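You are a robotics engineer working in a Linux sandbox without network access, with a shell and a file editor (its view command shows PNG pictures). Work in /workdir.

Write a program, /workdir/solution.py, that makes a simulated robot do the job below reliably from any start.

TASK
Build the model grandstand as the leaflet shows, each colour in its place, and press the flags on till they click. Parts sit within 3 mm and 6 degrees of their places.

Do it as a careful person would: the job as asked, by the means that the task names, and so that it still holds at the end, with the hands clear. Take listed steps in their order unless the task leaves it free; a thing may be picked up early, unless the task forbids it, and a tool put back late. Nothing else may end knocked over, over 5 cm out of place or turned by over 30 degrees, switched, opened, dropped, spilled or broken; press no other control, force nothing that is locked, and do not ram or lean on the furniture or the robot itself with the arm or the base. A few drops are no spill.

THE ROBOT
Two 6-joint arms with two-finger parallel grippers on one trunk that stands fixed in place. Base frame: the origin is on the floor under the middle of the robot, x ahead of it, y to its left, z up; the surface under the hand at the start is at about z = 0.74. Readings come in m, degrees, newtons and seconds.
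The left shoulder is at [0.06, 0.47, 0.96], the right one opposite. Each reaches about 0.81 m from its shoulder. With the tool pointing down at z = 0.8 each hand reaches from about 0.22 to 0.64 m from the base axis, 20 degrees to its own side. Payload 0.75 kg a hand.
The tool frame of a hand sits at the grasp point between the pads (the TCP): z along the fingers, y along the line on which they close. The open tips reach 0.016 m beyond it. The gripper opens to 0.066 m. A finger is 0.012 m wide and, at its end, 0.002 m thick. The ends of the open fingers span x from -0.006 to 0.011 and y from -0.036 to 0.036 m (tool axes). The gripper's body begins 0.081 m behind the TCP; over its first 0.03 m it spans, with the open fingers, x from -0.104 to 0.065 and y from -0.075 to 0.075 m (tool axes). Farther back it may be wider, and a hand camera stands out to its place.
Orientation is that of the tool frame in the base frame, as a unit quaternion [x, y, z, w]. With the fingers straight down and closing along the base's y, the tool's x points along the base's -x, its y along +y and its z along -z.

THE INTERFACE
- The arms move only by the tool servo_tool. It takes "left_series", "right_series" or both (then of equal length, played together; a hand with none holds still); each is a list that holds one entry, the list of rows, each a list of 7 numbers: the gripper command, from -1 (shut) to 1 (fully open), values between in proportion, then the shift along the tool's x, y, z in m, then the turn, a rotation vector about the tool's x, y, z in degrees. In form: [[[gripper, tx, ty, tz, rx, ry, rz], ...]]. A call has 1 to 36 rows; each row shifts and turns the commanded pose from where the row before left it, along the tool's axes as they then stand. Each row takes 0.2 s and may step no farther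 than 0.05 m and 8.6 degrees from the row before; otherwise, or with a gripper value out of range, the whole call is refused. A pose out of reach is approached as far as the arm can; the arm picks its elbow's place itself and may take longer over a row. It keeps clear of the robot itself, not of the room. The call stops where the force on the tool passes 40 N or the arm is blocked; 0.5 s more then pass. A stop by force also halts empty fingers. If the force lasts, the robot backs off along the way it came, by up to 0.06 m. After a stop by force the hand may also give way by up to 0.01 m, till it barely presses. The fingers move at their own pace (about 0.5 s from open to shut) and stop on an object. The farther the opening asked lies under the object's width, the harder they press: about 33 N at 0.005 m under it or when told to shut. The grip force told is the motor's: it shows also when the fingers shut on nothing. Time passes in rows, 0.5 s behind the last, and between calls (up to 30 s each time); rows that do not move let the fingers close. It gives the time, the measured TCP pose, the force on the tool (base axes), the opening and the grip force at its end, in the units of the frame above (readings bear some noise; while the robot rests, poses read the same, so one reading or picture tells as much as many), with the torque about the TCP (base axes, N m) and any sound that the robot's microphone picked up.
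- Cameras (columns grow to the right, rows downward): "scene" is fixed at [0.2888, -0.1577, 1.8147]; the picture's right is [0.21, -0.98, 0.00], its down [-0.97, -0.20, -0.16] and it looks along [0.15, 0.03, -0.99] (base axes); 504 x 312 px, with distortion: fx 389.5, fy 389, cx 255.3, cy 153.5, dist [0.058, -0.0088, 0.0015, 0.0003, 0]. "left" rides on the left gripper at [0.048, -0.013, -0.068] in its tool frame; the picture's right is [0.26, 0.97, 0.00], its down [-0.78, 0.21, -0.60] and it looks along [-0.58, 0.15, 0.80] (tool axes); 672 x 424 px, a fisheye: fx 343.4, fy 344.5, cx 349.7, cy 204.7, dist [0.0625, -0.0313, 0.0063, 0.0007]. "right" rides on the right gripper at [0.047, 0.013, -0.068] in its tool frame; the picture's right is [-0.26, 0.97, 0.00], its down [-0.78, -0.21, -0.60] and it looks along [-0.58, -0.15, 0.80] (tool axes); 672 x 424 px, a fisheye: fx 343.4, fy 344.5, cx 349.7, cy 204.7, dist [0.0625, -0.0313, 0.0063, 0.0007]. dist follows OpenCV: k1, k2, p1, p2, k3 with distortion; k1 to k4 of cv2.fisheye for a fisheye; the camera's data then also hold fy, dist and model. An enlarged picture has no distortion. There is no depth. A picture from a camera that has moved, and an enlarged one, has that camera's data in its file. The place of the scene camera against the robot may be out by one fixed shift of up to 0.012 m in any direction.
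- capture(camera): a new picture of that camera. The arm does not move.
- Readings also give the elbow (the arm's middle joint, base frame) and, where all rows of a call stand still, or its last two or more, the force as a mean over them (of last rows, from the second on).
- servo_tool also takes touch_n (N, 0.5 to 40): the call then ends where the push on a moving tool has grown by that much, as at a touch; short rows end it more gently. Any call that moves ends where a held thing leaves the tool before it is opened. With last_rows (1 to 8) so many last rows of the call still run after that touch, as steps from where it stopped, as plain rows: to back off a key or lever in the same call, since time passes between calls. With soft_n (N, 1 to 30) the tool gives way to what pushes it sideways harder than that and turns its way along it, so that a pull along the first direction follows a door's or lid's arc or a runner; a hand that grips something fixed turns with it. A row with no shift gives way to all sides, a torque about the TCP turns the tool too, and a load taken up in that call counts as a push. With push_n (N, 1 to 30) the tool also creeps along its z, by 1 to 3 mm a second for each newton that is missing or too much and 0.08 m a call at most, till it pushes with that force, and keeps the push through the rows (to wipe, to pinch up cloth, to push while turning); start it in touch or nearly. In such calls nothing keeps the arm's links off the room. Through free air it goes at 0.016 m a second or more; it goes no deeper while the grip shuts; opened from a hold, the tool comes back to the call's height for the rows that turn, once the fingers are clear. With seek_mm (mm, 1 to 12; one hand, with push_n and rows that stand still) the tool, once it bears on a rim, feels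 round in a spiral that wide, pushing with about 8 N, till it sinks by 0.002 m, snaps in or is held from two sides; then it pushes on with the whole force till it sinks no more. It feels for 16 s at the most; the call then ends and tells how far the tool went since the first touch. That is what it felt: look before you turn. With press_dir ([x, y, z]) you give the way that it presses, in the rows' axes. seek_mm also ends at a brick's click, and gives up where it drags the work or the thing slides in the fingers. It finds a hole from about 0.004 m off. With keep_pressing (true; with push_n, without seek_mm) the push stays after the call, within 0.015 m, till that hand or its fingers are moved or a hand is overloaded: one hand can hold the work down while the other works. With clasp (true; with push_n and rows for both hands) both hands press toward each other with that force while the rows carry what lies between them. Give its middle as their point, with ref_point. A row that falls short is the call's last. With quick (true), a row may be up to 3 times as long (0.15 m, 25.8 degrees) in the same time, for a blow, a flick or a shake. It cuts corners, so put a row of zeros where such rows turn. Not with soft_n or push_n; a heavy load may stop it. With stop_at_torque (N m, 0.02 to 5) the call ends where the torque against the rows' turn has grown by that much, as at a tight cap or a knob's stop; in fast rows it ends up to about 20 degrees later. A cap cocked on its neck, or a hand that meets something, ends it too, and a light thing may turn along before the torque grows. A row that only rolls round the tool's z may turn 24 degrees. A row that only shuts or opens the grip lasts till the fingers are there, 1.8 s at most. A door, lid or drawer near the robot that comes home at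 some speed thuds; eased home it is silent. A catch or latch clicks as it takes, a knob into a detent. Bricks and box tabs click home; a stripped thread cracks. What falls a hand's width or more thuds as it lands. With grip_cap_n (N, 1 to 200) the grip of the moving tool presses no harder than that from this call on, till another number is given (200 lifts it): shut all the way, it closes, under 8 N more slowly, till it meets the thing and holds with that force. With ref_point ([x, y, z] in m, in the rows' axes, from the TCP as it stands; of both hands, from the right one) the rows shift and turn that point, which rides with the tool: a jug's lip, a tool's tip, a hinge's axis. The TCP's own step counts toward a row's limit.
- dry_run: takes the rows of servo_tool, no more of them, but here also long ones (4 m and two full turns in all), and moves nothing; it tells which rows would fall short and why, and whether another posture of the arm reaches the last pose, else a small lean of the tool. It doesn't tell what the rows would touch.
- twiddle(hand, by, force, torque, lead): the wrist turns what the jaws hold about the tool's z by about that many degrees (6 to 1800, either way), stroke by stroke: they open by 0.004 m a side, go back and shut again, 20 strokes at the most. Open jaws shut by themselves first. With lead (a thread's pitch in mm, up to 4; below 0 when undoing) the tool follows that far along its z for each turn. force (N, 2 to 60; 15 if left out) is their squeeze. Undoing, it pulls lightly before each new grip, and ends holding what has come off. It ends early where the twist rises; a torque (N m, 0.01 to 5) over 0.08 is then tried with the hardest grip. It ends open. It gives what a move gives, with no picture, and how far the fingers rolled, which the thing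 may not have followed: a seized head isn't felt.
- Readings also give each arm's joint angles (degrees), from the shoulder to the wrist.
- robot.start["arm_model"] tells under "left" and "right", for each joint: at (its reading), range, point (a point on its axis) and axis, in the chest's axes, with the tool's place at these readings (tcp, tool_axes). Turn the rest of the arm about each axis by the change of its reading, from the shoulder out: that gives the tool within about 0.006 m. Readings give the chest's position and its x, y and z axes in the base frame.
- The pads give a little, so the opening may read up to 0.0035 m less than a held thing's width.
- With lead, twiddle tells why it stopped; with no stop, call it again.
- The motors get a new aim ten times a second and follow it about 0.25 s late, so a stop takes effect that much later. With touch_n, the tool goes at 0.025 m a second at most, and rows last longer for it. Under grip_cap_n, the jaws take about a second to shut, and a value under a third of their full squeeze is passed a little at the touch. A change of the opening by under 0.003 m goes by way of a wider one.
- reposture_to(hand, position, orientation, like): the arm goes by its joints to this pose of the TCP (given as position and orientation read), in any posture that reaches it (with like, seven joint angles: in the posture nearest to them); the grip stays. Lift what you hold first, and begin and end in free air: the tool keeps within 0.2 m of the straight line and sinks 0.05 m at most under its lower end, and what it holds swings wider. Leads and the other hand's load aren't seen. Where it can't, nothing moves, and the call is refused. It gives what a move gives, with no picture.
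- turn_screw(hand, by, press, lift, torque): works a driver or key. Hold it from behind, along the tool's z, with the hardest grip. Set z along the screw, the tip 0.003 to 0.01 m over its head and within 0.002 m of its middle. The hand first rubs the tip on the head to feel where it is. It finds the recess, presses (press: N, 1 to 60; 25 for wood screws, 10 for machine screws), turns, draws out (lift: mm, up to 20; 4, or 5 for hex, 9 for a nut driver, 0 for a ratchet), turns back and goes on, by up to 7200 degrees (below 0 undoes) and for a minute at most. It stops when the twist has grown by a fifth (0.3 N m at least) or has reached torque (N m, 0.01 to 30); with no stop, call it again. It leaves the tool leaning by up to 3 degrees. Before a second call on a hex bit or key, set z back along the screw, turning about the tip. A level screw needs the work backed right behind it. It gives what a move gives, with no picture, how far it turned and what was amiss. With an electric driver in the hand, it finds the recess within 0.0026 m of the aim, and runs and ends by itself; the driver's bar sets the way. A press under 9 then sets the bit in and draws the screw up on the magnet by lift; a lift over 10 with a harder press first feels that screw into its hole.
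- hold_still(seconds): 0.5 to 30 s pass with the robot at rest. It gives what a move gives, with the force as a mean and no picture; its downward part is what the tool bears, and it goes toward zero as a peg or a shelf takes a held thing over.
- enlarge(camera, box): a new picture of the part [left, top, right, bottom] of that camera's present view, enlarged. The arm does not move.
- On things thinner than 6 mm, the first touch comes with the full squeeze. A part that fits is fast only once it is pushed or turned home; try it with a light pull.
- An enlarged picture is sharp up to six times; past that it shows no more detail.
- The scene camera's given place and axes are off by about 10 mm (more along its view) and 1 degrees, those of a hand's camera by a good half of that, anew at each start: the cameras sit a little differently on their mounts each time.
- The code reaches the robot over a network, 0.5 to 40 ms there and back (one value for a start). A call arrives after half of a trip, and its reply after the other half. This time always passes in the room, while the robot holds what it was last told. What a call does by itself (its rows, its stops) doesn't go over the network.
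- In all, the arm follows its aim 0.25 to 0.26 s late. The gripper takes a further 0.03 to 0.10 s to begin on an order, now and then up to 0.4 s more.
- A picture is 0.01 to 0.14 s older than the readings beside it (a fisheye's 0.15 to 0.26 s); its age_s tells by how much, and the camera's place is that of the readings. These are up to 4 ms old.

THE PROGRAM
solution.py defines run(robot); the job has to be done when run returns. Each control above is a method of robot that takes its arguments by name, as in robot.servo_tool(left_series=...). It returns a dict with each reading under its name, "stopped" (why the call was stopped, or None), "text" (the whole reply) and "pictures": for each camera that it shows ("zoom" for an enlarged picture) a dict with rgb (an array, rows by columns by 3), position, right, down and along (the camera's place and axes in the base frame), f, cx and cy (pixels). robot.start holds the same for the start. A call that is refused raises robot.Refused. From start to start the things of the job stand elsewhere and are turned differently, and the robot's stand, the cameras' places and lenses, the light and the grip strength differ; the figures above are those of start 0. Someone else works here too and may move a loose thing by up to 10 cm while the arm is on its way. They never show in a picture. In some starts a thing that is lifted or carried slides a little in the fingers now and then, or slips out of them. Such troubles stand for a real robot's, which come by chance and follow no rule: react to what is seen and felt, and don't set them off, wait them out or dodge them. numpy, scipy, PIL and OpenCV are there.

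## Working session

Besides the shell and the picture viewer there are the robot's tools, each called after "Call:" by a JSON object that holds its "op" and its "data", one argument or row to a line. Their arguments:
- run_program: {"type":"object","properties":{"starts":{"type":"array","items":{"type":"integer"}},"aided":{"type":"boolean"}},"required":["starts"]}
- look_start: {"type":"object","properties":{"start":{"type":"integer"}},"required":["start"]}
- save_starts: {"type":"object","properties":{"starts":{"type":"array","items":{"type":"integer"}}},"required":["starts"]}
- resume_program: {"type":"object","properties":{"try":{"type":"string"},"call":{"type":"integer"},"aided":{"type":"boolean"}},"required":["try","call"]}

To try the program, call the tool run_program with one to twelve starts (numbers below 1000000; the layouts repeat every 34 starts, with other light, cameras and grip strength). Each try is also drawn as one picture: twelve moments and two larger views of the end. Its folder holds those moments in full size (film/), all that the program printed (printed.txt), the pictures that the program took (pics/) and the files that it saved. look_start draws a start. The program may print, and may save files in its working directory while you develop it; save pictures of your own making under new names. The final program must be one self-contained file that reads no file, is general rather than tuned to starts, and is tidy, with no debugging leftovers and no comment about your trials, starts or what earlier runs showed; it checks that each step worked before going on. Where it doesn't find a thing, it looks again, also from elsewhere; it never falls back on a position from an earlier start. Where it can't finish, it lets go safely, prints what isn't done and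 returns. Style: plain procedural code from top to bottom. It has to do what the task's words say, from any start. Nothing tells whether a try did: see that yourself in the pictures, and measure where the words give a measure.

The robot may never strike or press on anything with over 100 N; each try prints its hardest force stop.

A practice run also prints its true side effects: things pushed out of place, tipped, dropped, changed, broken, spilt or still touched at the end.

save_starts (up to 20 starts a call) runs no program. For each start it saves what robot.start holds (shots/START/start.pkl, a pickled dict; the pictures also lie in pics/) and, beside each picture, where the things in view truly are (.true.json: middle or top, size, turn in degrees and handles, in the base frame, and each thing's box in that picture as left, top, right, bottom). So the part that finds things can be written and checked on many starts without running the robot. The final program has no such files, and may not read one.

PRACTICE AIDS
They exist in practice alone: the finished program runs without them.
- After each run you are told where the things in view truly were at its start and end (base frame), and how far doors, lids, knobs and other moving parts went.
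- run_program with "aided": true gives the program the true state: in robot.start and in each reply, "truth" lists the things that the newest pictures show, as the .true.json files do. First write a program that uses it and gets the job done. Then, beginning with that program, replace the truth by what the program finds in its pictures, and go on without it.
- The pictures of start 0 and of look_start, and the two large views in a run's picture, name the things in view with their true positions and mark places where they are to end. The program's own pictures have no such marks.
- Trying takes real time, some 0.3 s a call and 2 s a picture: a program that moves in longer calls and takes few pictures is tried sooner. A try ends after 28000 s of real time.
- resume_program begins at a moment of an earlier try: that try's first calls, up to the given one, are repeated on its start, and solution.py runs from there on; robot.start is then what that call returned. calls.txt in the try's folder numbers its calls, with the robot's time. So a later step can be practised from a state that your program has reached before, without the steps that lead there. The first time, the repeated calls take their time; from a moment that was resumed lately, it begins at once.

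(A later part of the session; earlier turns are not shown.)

View /tmp/m.png

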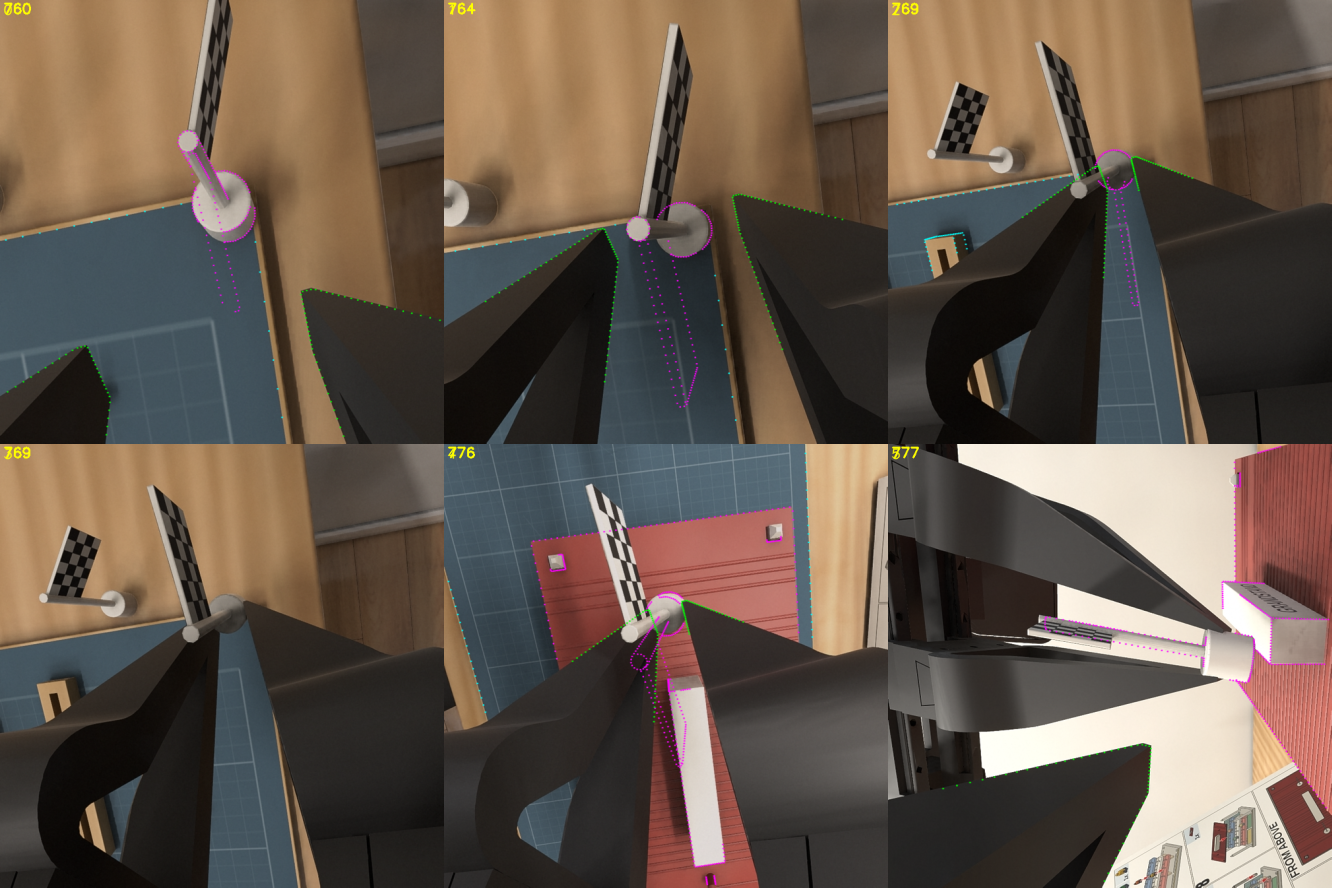

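```bash
cd /workdir && cat src/h_find.py; grep -n "flag" runs/027_start41/log.txt | head -20
```

```text
# ---------------------------------------------------------------- finding things by their paint

PAINTS = dict(  # log(red / green) and log(blue / green) against the base plate, and the range of brightness
    mat=(-0.23, 0.17, 0.25, 0.85), wood=(0.19, -0.27, 0.35, 2), white=(0, 0.01, 0.55, 2), navy=(-0.09, 0.19, 0.05, 0.38),
    red=(0.68, -0.02, 0.3, 2), blue=(-0.32, 0.46, 0.4, 2), teal=(-0.41, 0.03, 0.2, 0.85), green=(-0.5, -0.37, 0.2, 1),
    yellow=(0.18, -0.82, 0.25, 2), orange=(0.52, -0.53, 0.3, 2))


def tints(rgb):
    """For each pixel log(red / green), log(blue / green) and the log of its brightness."""
    logs = np.log(rgb + 6)
    return np.stack([logs[..., 0] - logs[..., 1], logs[..., 2] - logs[..., 1], logs.max(-1)], -1)


def from_above(view, T, half, step):
    """The picture laid onto the plane z = 0 of the pose T, out to `half` along x and y, and where it shows."""
    pic, camera, blockers = view
    xs, ys = (np.arange(-round(h / step), round(h / step) + 1) * step for h in half)
    points = moved(T, np.stack(np.meshgrid(xs, ys, [0.0], indexing="ij"), -1)[:, :, 0])
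    uv = to_pixels(pic, moved(inv(camera), points))
    shows = in_picture(pic, uv, 2)
    shows[shows] = ~shaded(blockers, camera[:3, 3], points[shows] + 2 * MM * UP, 1.5 * MM)
    return tints(sample(smooth(pic), uv)), shows, points


def find_kit(world, arm):
    """Looks for the light base plate on the blue mat. Gives whether it was found."""
    kit, step = world["kit"], 4 * MM
    pic = take_picture(world, arm)
    if not observe_fingers(world, arm, pic):
        return False
    level = pose((0.47, 0, TABLE_TOP - TABLE * MM))
    tint, shows, points = from_above(view_of(world, pic, kit), level, (0.4, 0.5), step)
    mat = np.clip((tint[..., 1] - tint[..., 0] - 0.1) * 6, 0, 1)
    plate = np.clip((0.33 - np.abs(tint[..., 1] - tint[..., 0] + 0.1)) * 8, 0, 1) * np.clip((tint[..., 2] - 4.4) * 4, 0, 1)
    maps = (np.dstack([plate, mat]) * shows[..., None]).astype(np.float32)
    grid, found = np.stack(np.mgrid[-48:49, -48:49], -1) * step, []
    for yaw in range(-45, 46, 5):
        beyond = (np.abs(grid @ about(2, yaw)[:2, :2]) - (0.066, 0.126)).max(-1)
        masks = np.dstack([beyond < 0, (beyond > 0) & (beyond < 0.04)])
        scores = cv2.filter2D(maps[..., 0], -1, masks[..., 0] / masks[..., 0].sum())
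        scores *= cv2.filter2D(maps[..., 1], -1, masks[..., 1] / masks[..., 1].sum())
        found.append((scores.max(), yaw, points.reshape(-1, 3)[scores.argmax()]))
    _, yaw, middle = max(found, key=lambda f: f[0])
    assume(world, kit, None, pose(middle, (0, 0, yaw)), spread((100, 100, 2), (0.05, 0.05, 10)))
    result = match(world, world["plate"], pic, spread((8, 8, 15), (2.5, 2.5, 3)))
    kit["known"] = result["score"] > 0.55 and result["count"] > 150
    if kit["known"]:
        learn(world, world["plate"], arm["camera"], result)
    return kit["known"]


def look(world, arm):
    """A whole picture, in which the kit shows the camera where it is, and what the bare plate's white is like."""
    pic = take_picture(world, arm)
    observe_kit(world, pic)
    tint, shows, _ = from_above(view_of(world, pic, world["plate"]), place(world["plate"]), (0.045, 0.12), 5 * MM)
    if shows.sum() > 150 and not any(part["built"] for part in world["parts"]):
        arm["camera"]["white"] = 0.4 * arm["camera"]["white"] + 0.6 * np.median(tint[shows], 0)
    return pic


def find_leaflet(world, arm):
    """Measures where the leaflet stands behind the mat, so that the arms keep off it."""
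    leaflet, pic = world["leaflet"], look(world, arm)
    view, usual = view_of(world, pic, leaflet), leaflet["local"]
    doubt = spread_about(poses(usual[:3, :3].T, 0), (12, 12, 1), (0.1, 0.7, 4))
    best = max((fit(view, leaflet["shape"], place(world["kit"]) @ pose((0, y, 0)) @ usual, doubt)
                for y in np.arange(-0.1, 0.11, 0.02)), key=lambda result: result["score"])
    if best["score"] > 0.5:
        leaflet["local"] = inv(place(world["kit"])) @ best["pose"]


def get_bearings(world):
    """Finds the kit, and shows it to each camera in several postures, which tells the errors of the arms."""
    for arm in world["arms"]:
        travel(world, arm, home(arm))
    for arm, y in itertools.product(world["arms"][::-1], (0.1, 0.2, 0.0)):
        if not world["kit"]["known"]:
            travel(world, arm, aimed((0.40, -y * arm["side"], 1.04), 0, -10))
            find_kit(world, arm)
    need(world["kit"]["known"], "the base plate is not to be seen")
    for arm in world["arms"][::-1]:
        side, fingers_seen = arm["side"], False
        for x, y, z, yaw, tilt in ((-0.05, 0.08, 0.24, 0, 0), (-0.03, 0.07, 0.17, 35, 15), (0, 0.08, 0.16, 90, 20),
                                   (-0.06, 0.1, 0.16, -30, 5), (-0.1, 0.05, 0.14, 20, 40)):
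            T = aimed(moved(place(world["kit"]), (x, -y * side, z)), yaw * side, tilt)
            for _ in range(30):
                if joints_for(arm, T)[1] < 8:
                    T = pose(0.01 * unit(arm["shoulder"] - T[:3, 3]) * (1, 1, 0)) @ T
            travel(world, arm, T)
            fingers_seen = fingers_seen or observe_fingers(world, arm, take_picture(world, arm))
            look(world, arm)
        need(fingers_seen, f"the {arm['name']} camera doesn't show its fingers")
        if arm["name"] == "right":
            find_leaflet(world, arm)
        travel(world, arm, home(arm))


def go_and_see(world, arm, points, distance, slopes, solids=(), across=()):
    """Takes the arm to where its camera sees the points well. Gives whether it could."""
    views, _ = viewpoints(world, arm, points, distance, slopes, surroundings(world, arm) + list(solids), across)
    for T in views[:40:8]:
        way = route(world, arm, T)
        if way is not None:
            drive(world, arm, way)
            set_fingers(world, arm, OPEN)
            return True
    return False


def on_table(world, pic, part, T, half, step):
    """The same, leaving out what is known to be something else and what lies beyond the table."""
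    view = view_of(world, pic, part)
    tint, shows, points = from_above(view, T, half, step)
    eye, at = moved(inv(place(world["kit"])), view[1][:3, 3]), moved(inv(place(world["kit"])), points)
    at = eye + (at - eye) * (TABLE * MM - eye[2]) / (at[..., 2:] - eye[2])
    shows &= (at[..., 0] > -0.222) & (np.abs(at[..., 1]) < 0.595)
    white = [s for s in view[2] if s["paint"] in ("white", "any") and s["corners"][:, 2].max() > T[2, 3] + 1.5 * MM]
    shows[shows] = ~shaded(white, view[1][:3, 3], moved(place(world["kit"]), at[shows]), 3 * MM)
    return tint, shows, points


def paint_maps(tint, camera, paints):
    """How much each pixel looks like each of the paints rather than like any other, from -1 to 1."""
    tint, off = tint - camera["white"].astype(np.float32), {}
    for paint, (red, blue, darkest, lightest) in PAINTS.items():
        colour = np.hypot(tint[..., 0] - red, tint[..., 1] - blue) / (0.12 + 0.22 * norm((red, blue)))
        shade = np.maximum(np.log(darkest) - tint[..., 2], tint[..., 2] - np.log(lightest)).clip(0) / 0.25
        off[paint] = np.hypot(colour, shade)
    return np.dstack([np.clip(np.min([off[k] for k in off if k not in (paint, "teal")], 0).clip(0, 3) - off[paint], -1, 1)
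                      for paint in paints]).astype(np.float32)


def paints_of(part):
    """A part's own paint and its other one."""
    return [part["paint"], next((paint for paint in part["shape"]["paints"] if paint != "own"), part["paint"])]


def ground(world, point):
    """The height, in the kit's frame, of the plate, the mat or the table under a point of that frame."""
    solids = placed(world["plate"]["shape"]["solids"][0], world["plate"]["local"]), world["kit"]["shape"]["solids"][0]
    return next((s["corners"][:, 2].max() for s in solids if depth_in(s, np.r_[point[:2], s["middle"][2]]) > 0), TABLE * MM)


def silhouette(shape, T, eye, step, size):
    """How a part at the pose T shows on the plane z = 0: masks of its own paint, its other paint and its rim."""
    label = np.zeros((2 * size + 1, 2 * size + 1), np.uint8)
    for s, paint in sorted(zip(shape["bulk"], shape["paints"]), key=lambda item: -norm(moved(T, item[0]["middle"]) - eye)):
        rays = moved(T, s["corners"]) - eye
        flat = (eye - rays * eye[2] / rays[:, 2:])[:, 1::-1] / step + size
        cv2.fillConvexPoly(label, cv2.convexHull(np.round(flat * 8).astype(np.int32)), 1 + (paint != "own"), shift=3)
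    around = (cv2.dilate(label, np.ones((9, 9), np.uint8)) > 0) & (cv2.dilate(label, np.ones((3, 3), np.uint8)) == 0)
    return np.dstack([label == 1, label == 2, -2.5 * around]).astype(np.float32)


def guess_poses(world, pic, part, spot, reach):
    """The poses of a part, lying within reach of a spot in the kit's frame, that best explain the paints in
    the picture: a list of (share of the part's paint seen, pose), and a function that rates any pose so."""
    shape = part["shape"]
    floor = place(world["kit"]) @ pose(np.r_[spot[:2], ground(world, spot)])
    eye, step = moved(inv(floor), place(pic["camera"])[:3, 3]), np.clip(shape["radius"] / 22, 0.8 * MM, 3 * MM)
    size = int(shape["radius"] * (1 + 1.5 * norm(eye[:2]) / eye[2] * (shape["radius"] < 0.07)) / step) + 6
    tint, shows, _ = on_table(world, pic, part, floor, [size * step + reach] * 2, step)
    maps = paint_maps(tint, pic["camera"], paints_of(part)) * shows[..., None]
    maps = np.dstack([maps * np.float32([1, 0.6]), maps[..., 0].clip(0)])
    found, padded, shifts = [], [fft.next_fast_len(len(maps), True)] * 2, len(maps) - 2 * size
    spectrum = fft.rfft2(np.moveaxis(maps, -1, 0), padded)
    for rest, yaw in itertools.product(shape["rests"], np.arange(0, 360, 15 if shape["radius"] < 0.04 else 6)):
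        T = poses(about(2, yaw), 0) @ rest
        masks = silhouette(shape, T, eye, step, size)
        scores = fft.irfft2((spectrum * fft.rfft2(np.moveaxis(masks, -1, 0), padded).conj()).sum(0), padded)[:shifts, :shifts]
        shift = (np.array(np.unravel_index(scores.argmax(), scores.shape)) - len(scores) // 2) * step
        found.append((scores.max() * (1 + 0.15 * (T[2, 2] > 0.9)), masks[..., :2].sum(), floor @ poses(np.eye(3), np.r_[shift, 0]) @ T))
    area, best = np.mean([f[1] for f in found]), []
    for score, _, T in sorted(found, key=lambda f: -f[0])[:40]:
        if len(best) < 6 and all(norm(turn_of(inv(T) @ other @ pose(turn=(0, 0, turn)))) > 40 for _, other in best for turn in shape["turns"]):
            best.append((score / area, T))
    return best, lambda T: (maps * silhouette(shape, inv(floor) @ T, eye, step, len(maps) // 2)).sum() / area


def pin_down(world, pic, part, spot, reach):
    """Finds the pose of a part near a spot by its paints and its edges. Gives whether it is there."""
    shape, view, kit = part["shape"], view_of(world, pic, part), place(world["kit"])
    guesses, rate = guess_poses(world, pic, part, spot, reach)
    fits, long, slim = [], shape["radius"] > 0.04, np.ptp(shape["corners"], axis=0) > 1.9 * shape["radius"]
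    for share, T in guesses:
        if share > max(0.05, guesses[0][0] - 0.3):
            level = poses((inv(T) @ kit)[:3, :3], shape["middle"])
            doubt = spread_about(pose(shape["middle"]), 3 + 5 * slim, 2.5 + 7.5 * slim) if long else spread_about(level, (3, 3, 2), 7)
            result = fit(view, shape, T, doubt)
            fits.append(dict(result, doubt=doubt, painted=rate(result["pose"]), explains=explained(view, shape, result["pose"])))
    most = max([result["explains"] for result in fits] + [50])
    best = max(fits, default=None, key=lambda r: r["explains"] / most + 0.5 * r["painted"] - 0.005 * r["strain"] + 0.1 * r["pose"][2, 2])
    if not best or best["score"] < max(0.42, 0.56 - 0.5 * best["painted"]) or best["count"] < 60 or best["painted"] < (0.42 if long else 0.08):
        return False
    assume(world, part, world["kit"], inv(kit) @ best["pose"], best["doubt"])
    part["known"] = True
    learn(world, part, pic["camera"], match(world, part, pic, spread(0.1, 0.1)))
    return True


def blobs(paint, radius):
    """How much each pixel of a paint map stands out as a blob of about this radius, rather than as a line or an area."""
    blurred = cv2.GaussianBlur(paint, (0, 0), 0.2 * radius)
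    shifts = np.round(1.1 * radius * about(2, np.arange(0, 180, 10.0))[:, :2, 0]).astype(int)
    lines = np.max([np.minimum(np.roll(blurred, shift, (0, 1)), np.roll(blurred, -shift, (0, 1))) for shift in shifts], 0)
    return blurred - np.maximum(lines, cv2.GaussianBlur(paint, (0, 0), 0.6 * radius))


def spot_parts(world, arm, parts):
    """Looks for the parts, the large ones first, in what the arm's camera shows from where it is."""
    pic, kit, step = look(world, arm), place(world["kit"]), 2 * MM
    for part in sorted(parts, key=lambda part: -part["shape"]["radius"]):
        radius = part["shape"]["radius"]
        tint, shows, points = on_table(world, pic, part, kit @ pose((0.02, 0, (MAT + 6) * MM)), (0.25, 0.59), step)
        peaks = blobs(paint_maps(tint, arm["camera"], [part["paint"]])[..., 0].clip(0) * shows, radius / step)
        for _ in range(4):
            spot, peak = points.reshape(-1, 3)[peaks.argmax()], peaks.max()
            if peak < 0.08 or part["known"]:
                break
            peaks[np.linalg.norm(points - spot, axis=-1) < radius] = 0
            share, T = guess_poses(world, pic, part, moved(inv(kit), spot), 0.7 * radius)[0][0]
            if share > (0.45 if radius > 0.04 else 0.08 - 0.35 * peak):
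                middle = moved(T, part["shape"]["middle"])
                close = take_picture(world, arm, middle, 1.1 * radius + 15 * MM)
                if not pin_down(world, close, part, moved(inv(kit), middle), 12 * MM):
                    part["hints"].append(moved(inv(kit), middle))
            elif share > 0.25:
                part["hints"].append(moved(inv(kit), spot))


def survey(world, wanted):
    """Looks over the table, from ever new sides, till the wanted parts and all other loose ones are found."""
    patches = (("right", (-210, -70), (-230, 60)), ("left", (-210, 130), (140, 420)), ("right", (-210, -30), (-540, -200)),
               ("right", (0, 190), (-520, -160)), ("left", (-210, 130), (-120, 140)))
    sights = [[] for _ in patches]
    for distance in (0.36, 0.3, 0.25):
        for (name, xs, ys), before in zip(patches, sights):
            missing = [part for part in world["parts"] if not part["known"]]
            if not any(part is each for part in missing for each in wanted):
                return
            arm = world["arms"][name == "right"]
            points = moved(place(world["kit"]), np.array(list(itertools.product(np.linspace(*xs, 5), np.linspace(*ys, 7), [MAT + 15]))) * MM)
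            if go_and_see(world, arm, points, distance, (75, 88, 60, 48), [], before):
                before.append(unit(points.mean(0) - place(arm["camera"])[:3, 3]))
                spot_parts(world, arm, missing)
48:  33   58.8   fit 33 R left flag score 0.70 n 261 strain 0.0 d [-0.01  0.23 -0.29 -0.04 -0.    0.02] sd [0.07 1.03 1.24 0.26 0.11 0.27]
49:  33   58.8 pin 33 left flag True [-189. -412.    9.] [-188.19 -425.2   -18.57   -0.11   -0.17 -175.7 ]
50:  34   58.8 pin 34 right flag False [-128. -428.    3.] 
64:  42   67.2 pin 42 right flag False [ 92. 494. -14.] 
65:  43   67.2 pin 43 right flag False [-27. 559.   3.] 
66:  44   67.2 pin 44 right flag False [117. 556. -14.] 
67:  45   67.2 pin 45 right flag False [ 90. 473. -14.] 
72:  48   73.8   fit 48 R right flag score 0.82 n 273 strain 0.0 d [ 0.09 -0.07 -0.29  0.03  0.03 -0.03] sd [0.34 0.28 1.06 0.16 0.16 0.24]
73:  48   73.8 pin 48 right flag True [-130. -450.    3.] [-123.84 -441.27  -24.62   -0.04   -0.09  -34.8 ]
1764: 755 1166.3 STEP left flag
1765: 755 1166.3 PLAN left flag right 4.2 pad [ 0.  0. 10.] w 13.0 tilt 30 az -85 build  
1772: 759 1178.8   fit 759 R left flag score 0.67 n 171 strain 2.8 d [-0.26 -1.38  1.1   0.19  0.06  0.01] sd [0.1  0.17 0.7  0.21 0.12 0.27]
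1776: 760 1178.8   fit 760 R left flag score 0.64 n 172 strain 3.0 d [ 0.06 -0.11 -0.19 -0.17  0.02 -0.05] sd [0.06 0.11 0.52 0.13 0.08 0.26]
1783: 764 1184.4   fit 764 R left flag score 0.40 n 143 strain 0.6 d [-0.34  0.21 -0.82 -0.15  0.02 -0.02] sd [0.08 0.06 0.53 0.12 0.15 0.29]
1791: 769 1189.8   fit 769 R left flag score 0.31 n 132 strain 11.0 d [-0.28  3.41  0.48  1.23  1.11  0.6 ] sd [0.19 0.1  0.61 0.2  0.26 0.55]
1792: 769 1189.8   fit 769 R left flag score 0.51 n 97 strain 2.7 d [-1.94  4.45  0.6   5.59  9.06 -4.72] sd [0.12 0.08 0.64 0.17 0.24 0.49]
1793: 769 1189.8    NO PAINT left flag
1797: 770 1189.8   fit 770 R left flag score 0.49 n 97 strain 0.0 d [ 0.   -0.01  0.   -0.01 -0.   -0.  ] sd [0.09 0.06 0.45 0.14 0.17 0.35]
1798: 770 1189.8   fit 770 R left flag score 0.49 n 97 strain 0.0 d [ 0.   -0.01 -0.   -0.01  0.01 -0.04] sd [0.12 0.08 0.64 0.24 0.25 0.5 ]
1799: 770 1189.8    NO PAINT left flag
```

```bash
cd /workdir && cat src/b_fit.py
```

```text
# ---------------------------------------------------------------- fitting models to pictures

WAYS = 12


def smooth(pic):
    if "smooth" not in pic:
        pic["smooth"] = cv2.GaussianBlur(pic["rgb"].astype(np.float32), (0, 0), 0.8)
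    return pic["smooth"]


def edge_maps(pic, level):
    """How much each pixel, or its neighbourhood of 2 ** level pixels, looks like an edge of each direction."""
    maps = pic.setdefault("edge maps", {})
    if not maps:
        image = cv2.GaussianBlur(smooth(pic), (0, 0), 0.7)
        gx, gy = cv2.Sobel(image, -1, 1, 0, scale=0.125), cv2.Sobel(image, -1, 0, 1, scale=0.125)
        ones = np.ones((1, 3), np.float32)
        xx, yy, xy = cv2.transform(gx * gx, ones), cv2.transform(gy * gy, ones), cv2.transform(gx * gy, ones)
        size, angle = cv2.cartToPolar(xx - yy, 2 * xy)
        size = size / (size + np.float32(30))
        cos, sin = size * np.cos(angle), size * np.sin(angle)
        full = []
        for k in range(WAYS):
            c, s = np.float32(np.cos(2 * np.pi * k / WAYS)), np.float32(np.sin(2 * np.pi * k / WAYS))
            full.append(np.clip((cos * c + sin * s - 0.6 * size) * 640, 0, 255).astype(np.uint8))
        maps[0] = np.array(full)
    if level not in maps:
        finer = edge_maps(pic, level - 1)
        wide = [cv2.addWeighted(cv2.dilate(m, np.ones((3, 3), np.uint8)), 0.6, m, 0.4, 0) for m in finer]
        maps[level] = np.array([cv2.pyrDown(m) for m in wide])
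    return maps[level]


def darkness(pic, level=0):
    maps = pic.setdefault("dark maps", {})
    if level not in maps:
        maps[level] = cv2.pyrDown(darkness(pic, level - 1)) if level else np.clip(np.log(110 / (smooth(pic).max(-1) + 5)), 0, 1)
    return maps[level]


def thinned(ids, most):
    return ids[np.linspace(0, len(ids) - 1, min(len(ids), most)).astype(int)], max(1, len(ids) / most)


def visible_edges(view, model, T, most):
    """The edge points that show in the view (picture, camera pose, solids in the way) if the model has the pose T,
    which of them lie on its contour, and the length of edge that each stands for."""
    pic, camera, blockers = view
    eye = moved(inv(T), camera[:3, 3])
    to_eye = unit(eye - model["at"])
    f1, f2 = np.sum(to_eye * model["n1"], 1), np.sum(to_eye * model["n2"], 1)
    contour = (f1 > 0) != (f2 > 0)
    P = moved(inv(camera) @ T, model["at"])
    shows = contour | (model["crease"] & (np.minimum(f1, f2) > 0.12))
    shows &= (P[:, 2] > 0.01) & in_picture(pic, to_pixels(pic, P), 3) & (np.abs(np.sum(to_eye * model["way"], 1)) < 0.97)
    ids, thinning = thinned(np.flatnonzero(shows), 3 * most)
    ids = ids[~shaded(model["solids"], eye, model["at"][ids], -0.1 * MM)]
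    ids = ids[~shaded(blockers, camera[:3, 3], moved(T, model["at"][ids] + 1.5 * MM * to_eye[ids]))]
    ids, further = thinned(ids, most)
    return ids, contour[ids], model["length"][ids] * thinning * further


def outline(view, model, T, ids, contour):
    """The pixels of edge points, their outward normals, and how they move with a twist of the model."""
    pic, M = view[0], inv(view[1]) @ T
    at = model["at"][ids]
    P = moved(M, at)
    uv = to_pixels(pic, P)
    D = np.stack([(to_pixels(pic, P + 1e-5 * axis) - uv) / 1e-5 for axis in M[:3, :3].T], -1)
    along = np.einsum("nij,nj->ni", D, model["way"][ids])
    normal = unit(along)[:, ::-1] * (1, -1)
    inward = np.where(contour[:, None], -unit(model["n1"][ids] + model["n2"][ids]), model["dark"][ids])
    normal *= np.where(np.einsum("ni,nij,nj->n", normal, D, inward) > 0, -1, 1)[:, None]
    return dict(uv=uv, normal=normal, J=np.concatenate([D, np.cross(at[:, None], D)], -1), scale=np.linalg.norm(along, axis=1),
                signed=model["dark"][ids].any(1), noise=np.hypot(0.45, 0.1 * MM * pic["f"] / np.linalg.norm(P, axis=1)))


def edge_offsets(pic, seen, reach, black):
    """For each outline point, how far off along its normal the likeliest edge lies, and how clear it is."""
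    steps = np.arange(-reach - 1, reach + 1.01, 0.5)
    line = seen["uv"][:, None] + steps[:, None] * seen["normal"][:, None]
    side = (seen["normal"][:, ::-1] * (1, -1))[:, None]
    profile = sum(sample(smooth(pic), line + k * side) for k in (-1.2, 0, 1.2)) / 3
    change = profile[:, 2:] - profile[:, :-2]
    size = np.where(seen["signed"][:, None] & (change.sum(-1) < 0), 0, np.linalg.norm(change, axis=-1))
    if black:
        dark = sample(darkness(pic), line)
        size *= np.clip(0.5 + 10 * (dark[:, :-2] - dark[:, 2:]), 0.1, 1)
    before, middle, after = size[:, :-2], size[:, 1:-1], size[:, 2:]
    clear = middle ** 2 / (middle ** 2 + 40) * (middle >= before) * (middle > after)
    merit = clear * np.sqrt(middle / (size.max(1, keepdims=True) + 1e-6)) * np.exp(-(steps[2:-2] / reach) ** 2)
    best = merit.argmax(1)
    pick = np.arange(len(best)), best
    shift = 0.25 * (before[pick] - after[pick]) / np.minimum(before[pick] - 2 * middle[pick] + after[pick], -1e-6)
    return steps[2:-2][best] + np.clip(shift, -0.25, 0.25), clear[pick]


def refine(view, model, T, cov, now, reaches, most):
    """Draws the model from the pose `now` onto the nearest edges; T and cov are what was believed before."""
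    ids, contour, _ = visible_edges(view, model, now, most)
    if len(ids) < 12:
        return dict(pose=T, cov=cov, score=0.0, count=len(ids), strain=0.0)
    prior = np.linalg.inv(cov)
    for reach in reaches:
        seen = outline(view, model, now, ids, contour)
        reach = round(reach * max(1, np.median(seen["noise"]) / 0.7))
        offset, clear = edge_offsets(view[0], seen, reach, "black" in model)
        J = np.einsum("ni,nij->nj", seen["normal"], seen["J"])
        gap, x = twist_of(inv(now) @ T), np.zeros(6)
        share = min(0.5, 40 / len(ids)) / seen["noise"] ** 2
        for width in reach * np.array([1, 0.7, 0.5, 0.35, 0.35]):
            w = clear * share / (1 + ((offset - J @ x) / width) ** 2) ** 2
            info = J.T @ (J * w[:, None]) + prior
            x = np.linalg.solve(info, J.T @ (w * offset) + prior @ gap)
        now = now @ from_twist(x)
    match = clear * np.exp(-((offset - J @ x) / (2.2 * seen["noise"])) ** 2)
    gap = twist_of(inv(now) @ T)
    return dict(pose=now, cov=np.linalg.inv(info), score=match.mean(), count=len(ids), strain=gap @ prior @ gap)


def explained(view, model, T):
    """How long the edges of the picture are that the model explains at the pose T, less its own that don't show.
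    Each edge of the picture counts only once, and those of a rare direction count most."""
    ids, contour, length = visible_edges(view, model, T, 500)
    if len(ids) < 12:
        return 0.0
    seen = outline(view, model, T, ids, contour)
    offset, clear = edge_offsets(view[0], seen, 2, False)
    match, length = clear * np.exp(-(offset / (2.2 * seen["noise"])) ** 2), length * seen["scale"]
    normal, span = seen["normal"], 2 * np.median(length)
    at = seen["uv"] + offset[:, None] * normal
    across, along = (np.einsum("ijk,ik->ij", at[:, None] - at, way) for way in (normal, normal[:, ::-1] * (1, -1)))
    parallel = (normal @ normal.T) ** 8
    rivals = (parallel * np.exp(-across ** 2) * np.clip(1 - np.abs(along) / span, 0, 1)) @ (match * length) / span
    return (match / np.maximum(rivals, 1) - 0.5 * (1 - match)) @ (length / (0.15 + parallel @ length / length.sum()))


def search(view, model, T, cov, tries=1500, keep=3):
    """The poses within the prior that best cover edges of the picture, by annealed sampling."""
    ids, contour, _ = visible_edges(view, model, T, 160)
    if len(ids) < 12:
        return []
    pic, seen, root = view[0], outline(view, model, T, ids, contour), np.linalg.cholesky(cov)
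    G = (seen["J"] @ root).reshape(-1, 6)
    gains, axes = np.linalg.eigh(G.T @ G / len(ids))
    gains = np.sqrt(np.maximum(gains, 1e-9))
    if gains.max() < 0.7:
        return []
    root, G = root @ axes, (G @ axes).astype(np.float32)
    way = np.round(np.arctan2(seen["normal"][:, 1], seen["normal"][:, 0]) / np.pi * WAYS).astype(int) % WAYS
    Z = RANDOM.normal(size=(2 * tries, 6))
    for stage, level in enumerate(np.repeat(np.arange(int(np.clip(np.log2(gains.max() / 2), 0, 3)), -1, -1), 2)):
        if stage:
            Z = Z[RANDOM.choice(len(Z), tries, p=chance)]
            Z = Z + RANDOM.normal(size=Z.shape) * np.minimum(2.0 ** level / gains, 0.5) * RANDOM.uniform(0.1, 1, (tries, 1))
        maps = edge_maps(pic, level)
        uv = ((Z.astype(np.float32) @ G.T).reshape(len(Z), -1, 2) + seen["uv"].astype(np.float32)) / 2 ** level
        u, v = np.moveaxis(np.clip((uv + 0.5).astype(int), 0, np.array(maps.shape[:0:-1]) - 1), -1, 0)
        merit = maps[way, v, u].mean(1) / 255 - 0.004 * np.sum(Z * Z, 1)
        if "black" in model:
            dark, out = darkness(pic, level), 1.5 * seen["normal"]
            merit += 2 * (sample(dark, uv - out) - sample(dark, uv + out)).mean(1)
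        chance = 1 / (np.argsort(np.argsort(-merit)) + 0.02 * tries) ** 2
        chance /= chance.sum()
    found = []
    for z in Z[np.argsort(-merit)[:tries // 2]]:
        if len(found) < keep and all(norm((z - other) * gains) > 3 for other in found):
            found.append(z)
    return [T @ from_twist(root @ z) for z in found]


def fit(view, model, T, cov, around=None):
    """The pose of the model, known roughly as T with the covariance cov, that best matches the view."""
    around = cov if around is None else around
    rough = [refine(view, model, T, around, start, (4, 2), 200) for start in [T] + search(view, model, T, around)]
    best = max(rough, key=lambda r: r["score"] - 0.003 * r["strain"])
    return refine(view, model, T, cov, best["pose"], (3, 2, 2), 500)
```

```bash
cd /workdir && wc -l src/*.py && cat mk.sh && ls runs | tail -15
```

```text
   274 src/a_geom.py
   180 src/b_fit.py
   108 src/c_arm.py
   179 src/d_parts.py
   311 src/e_world.py
   131 src/f_room.py
   109 src/g_move.py
   249 src/h_find.py
   206 src/h_hunt.py
   250 src/i_plan.py
   414 src/j_job.py
  2411 total
#!/bin/sh
# mk.sh            -> final file;  mk.sh dev [experiment] -> with logging
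cd /workdir
if [ "$1" = dev ]; then cat src/*.py dev/z_log.py $2 > solution.py; else cat src/*.py > solution.py; fi
python -c "import ast;ast.parse(open('/workdir/solution.py').read())" && wc -l solution.py
026_start19
026_start2
026_start7
026_start8
027_start34
027_start35
027_start37
027_start38
027_start40
027_start41
027_start42
027_start45
027_start47
027_start49
028_start1
```

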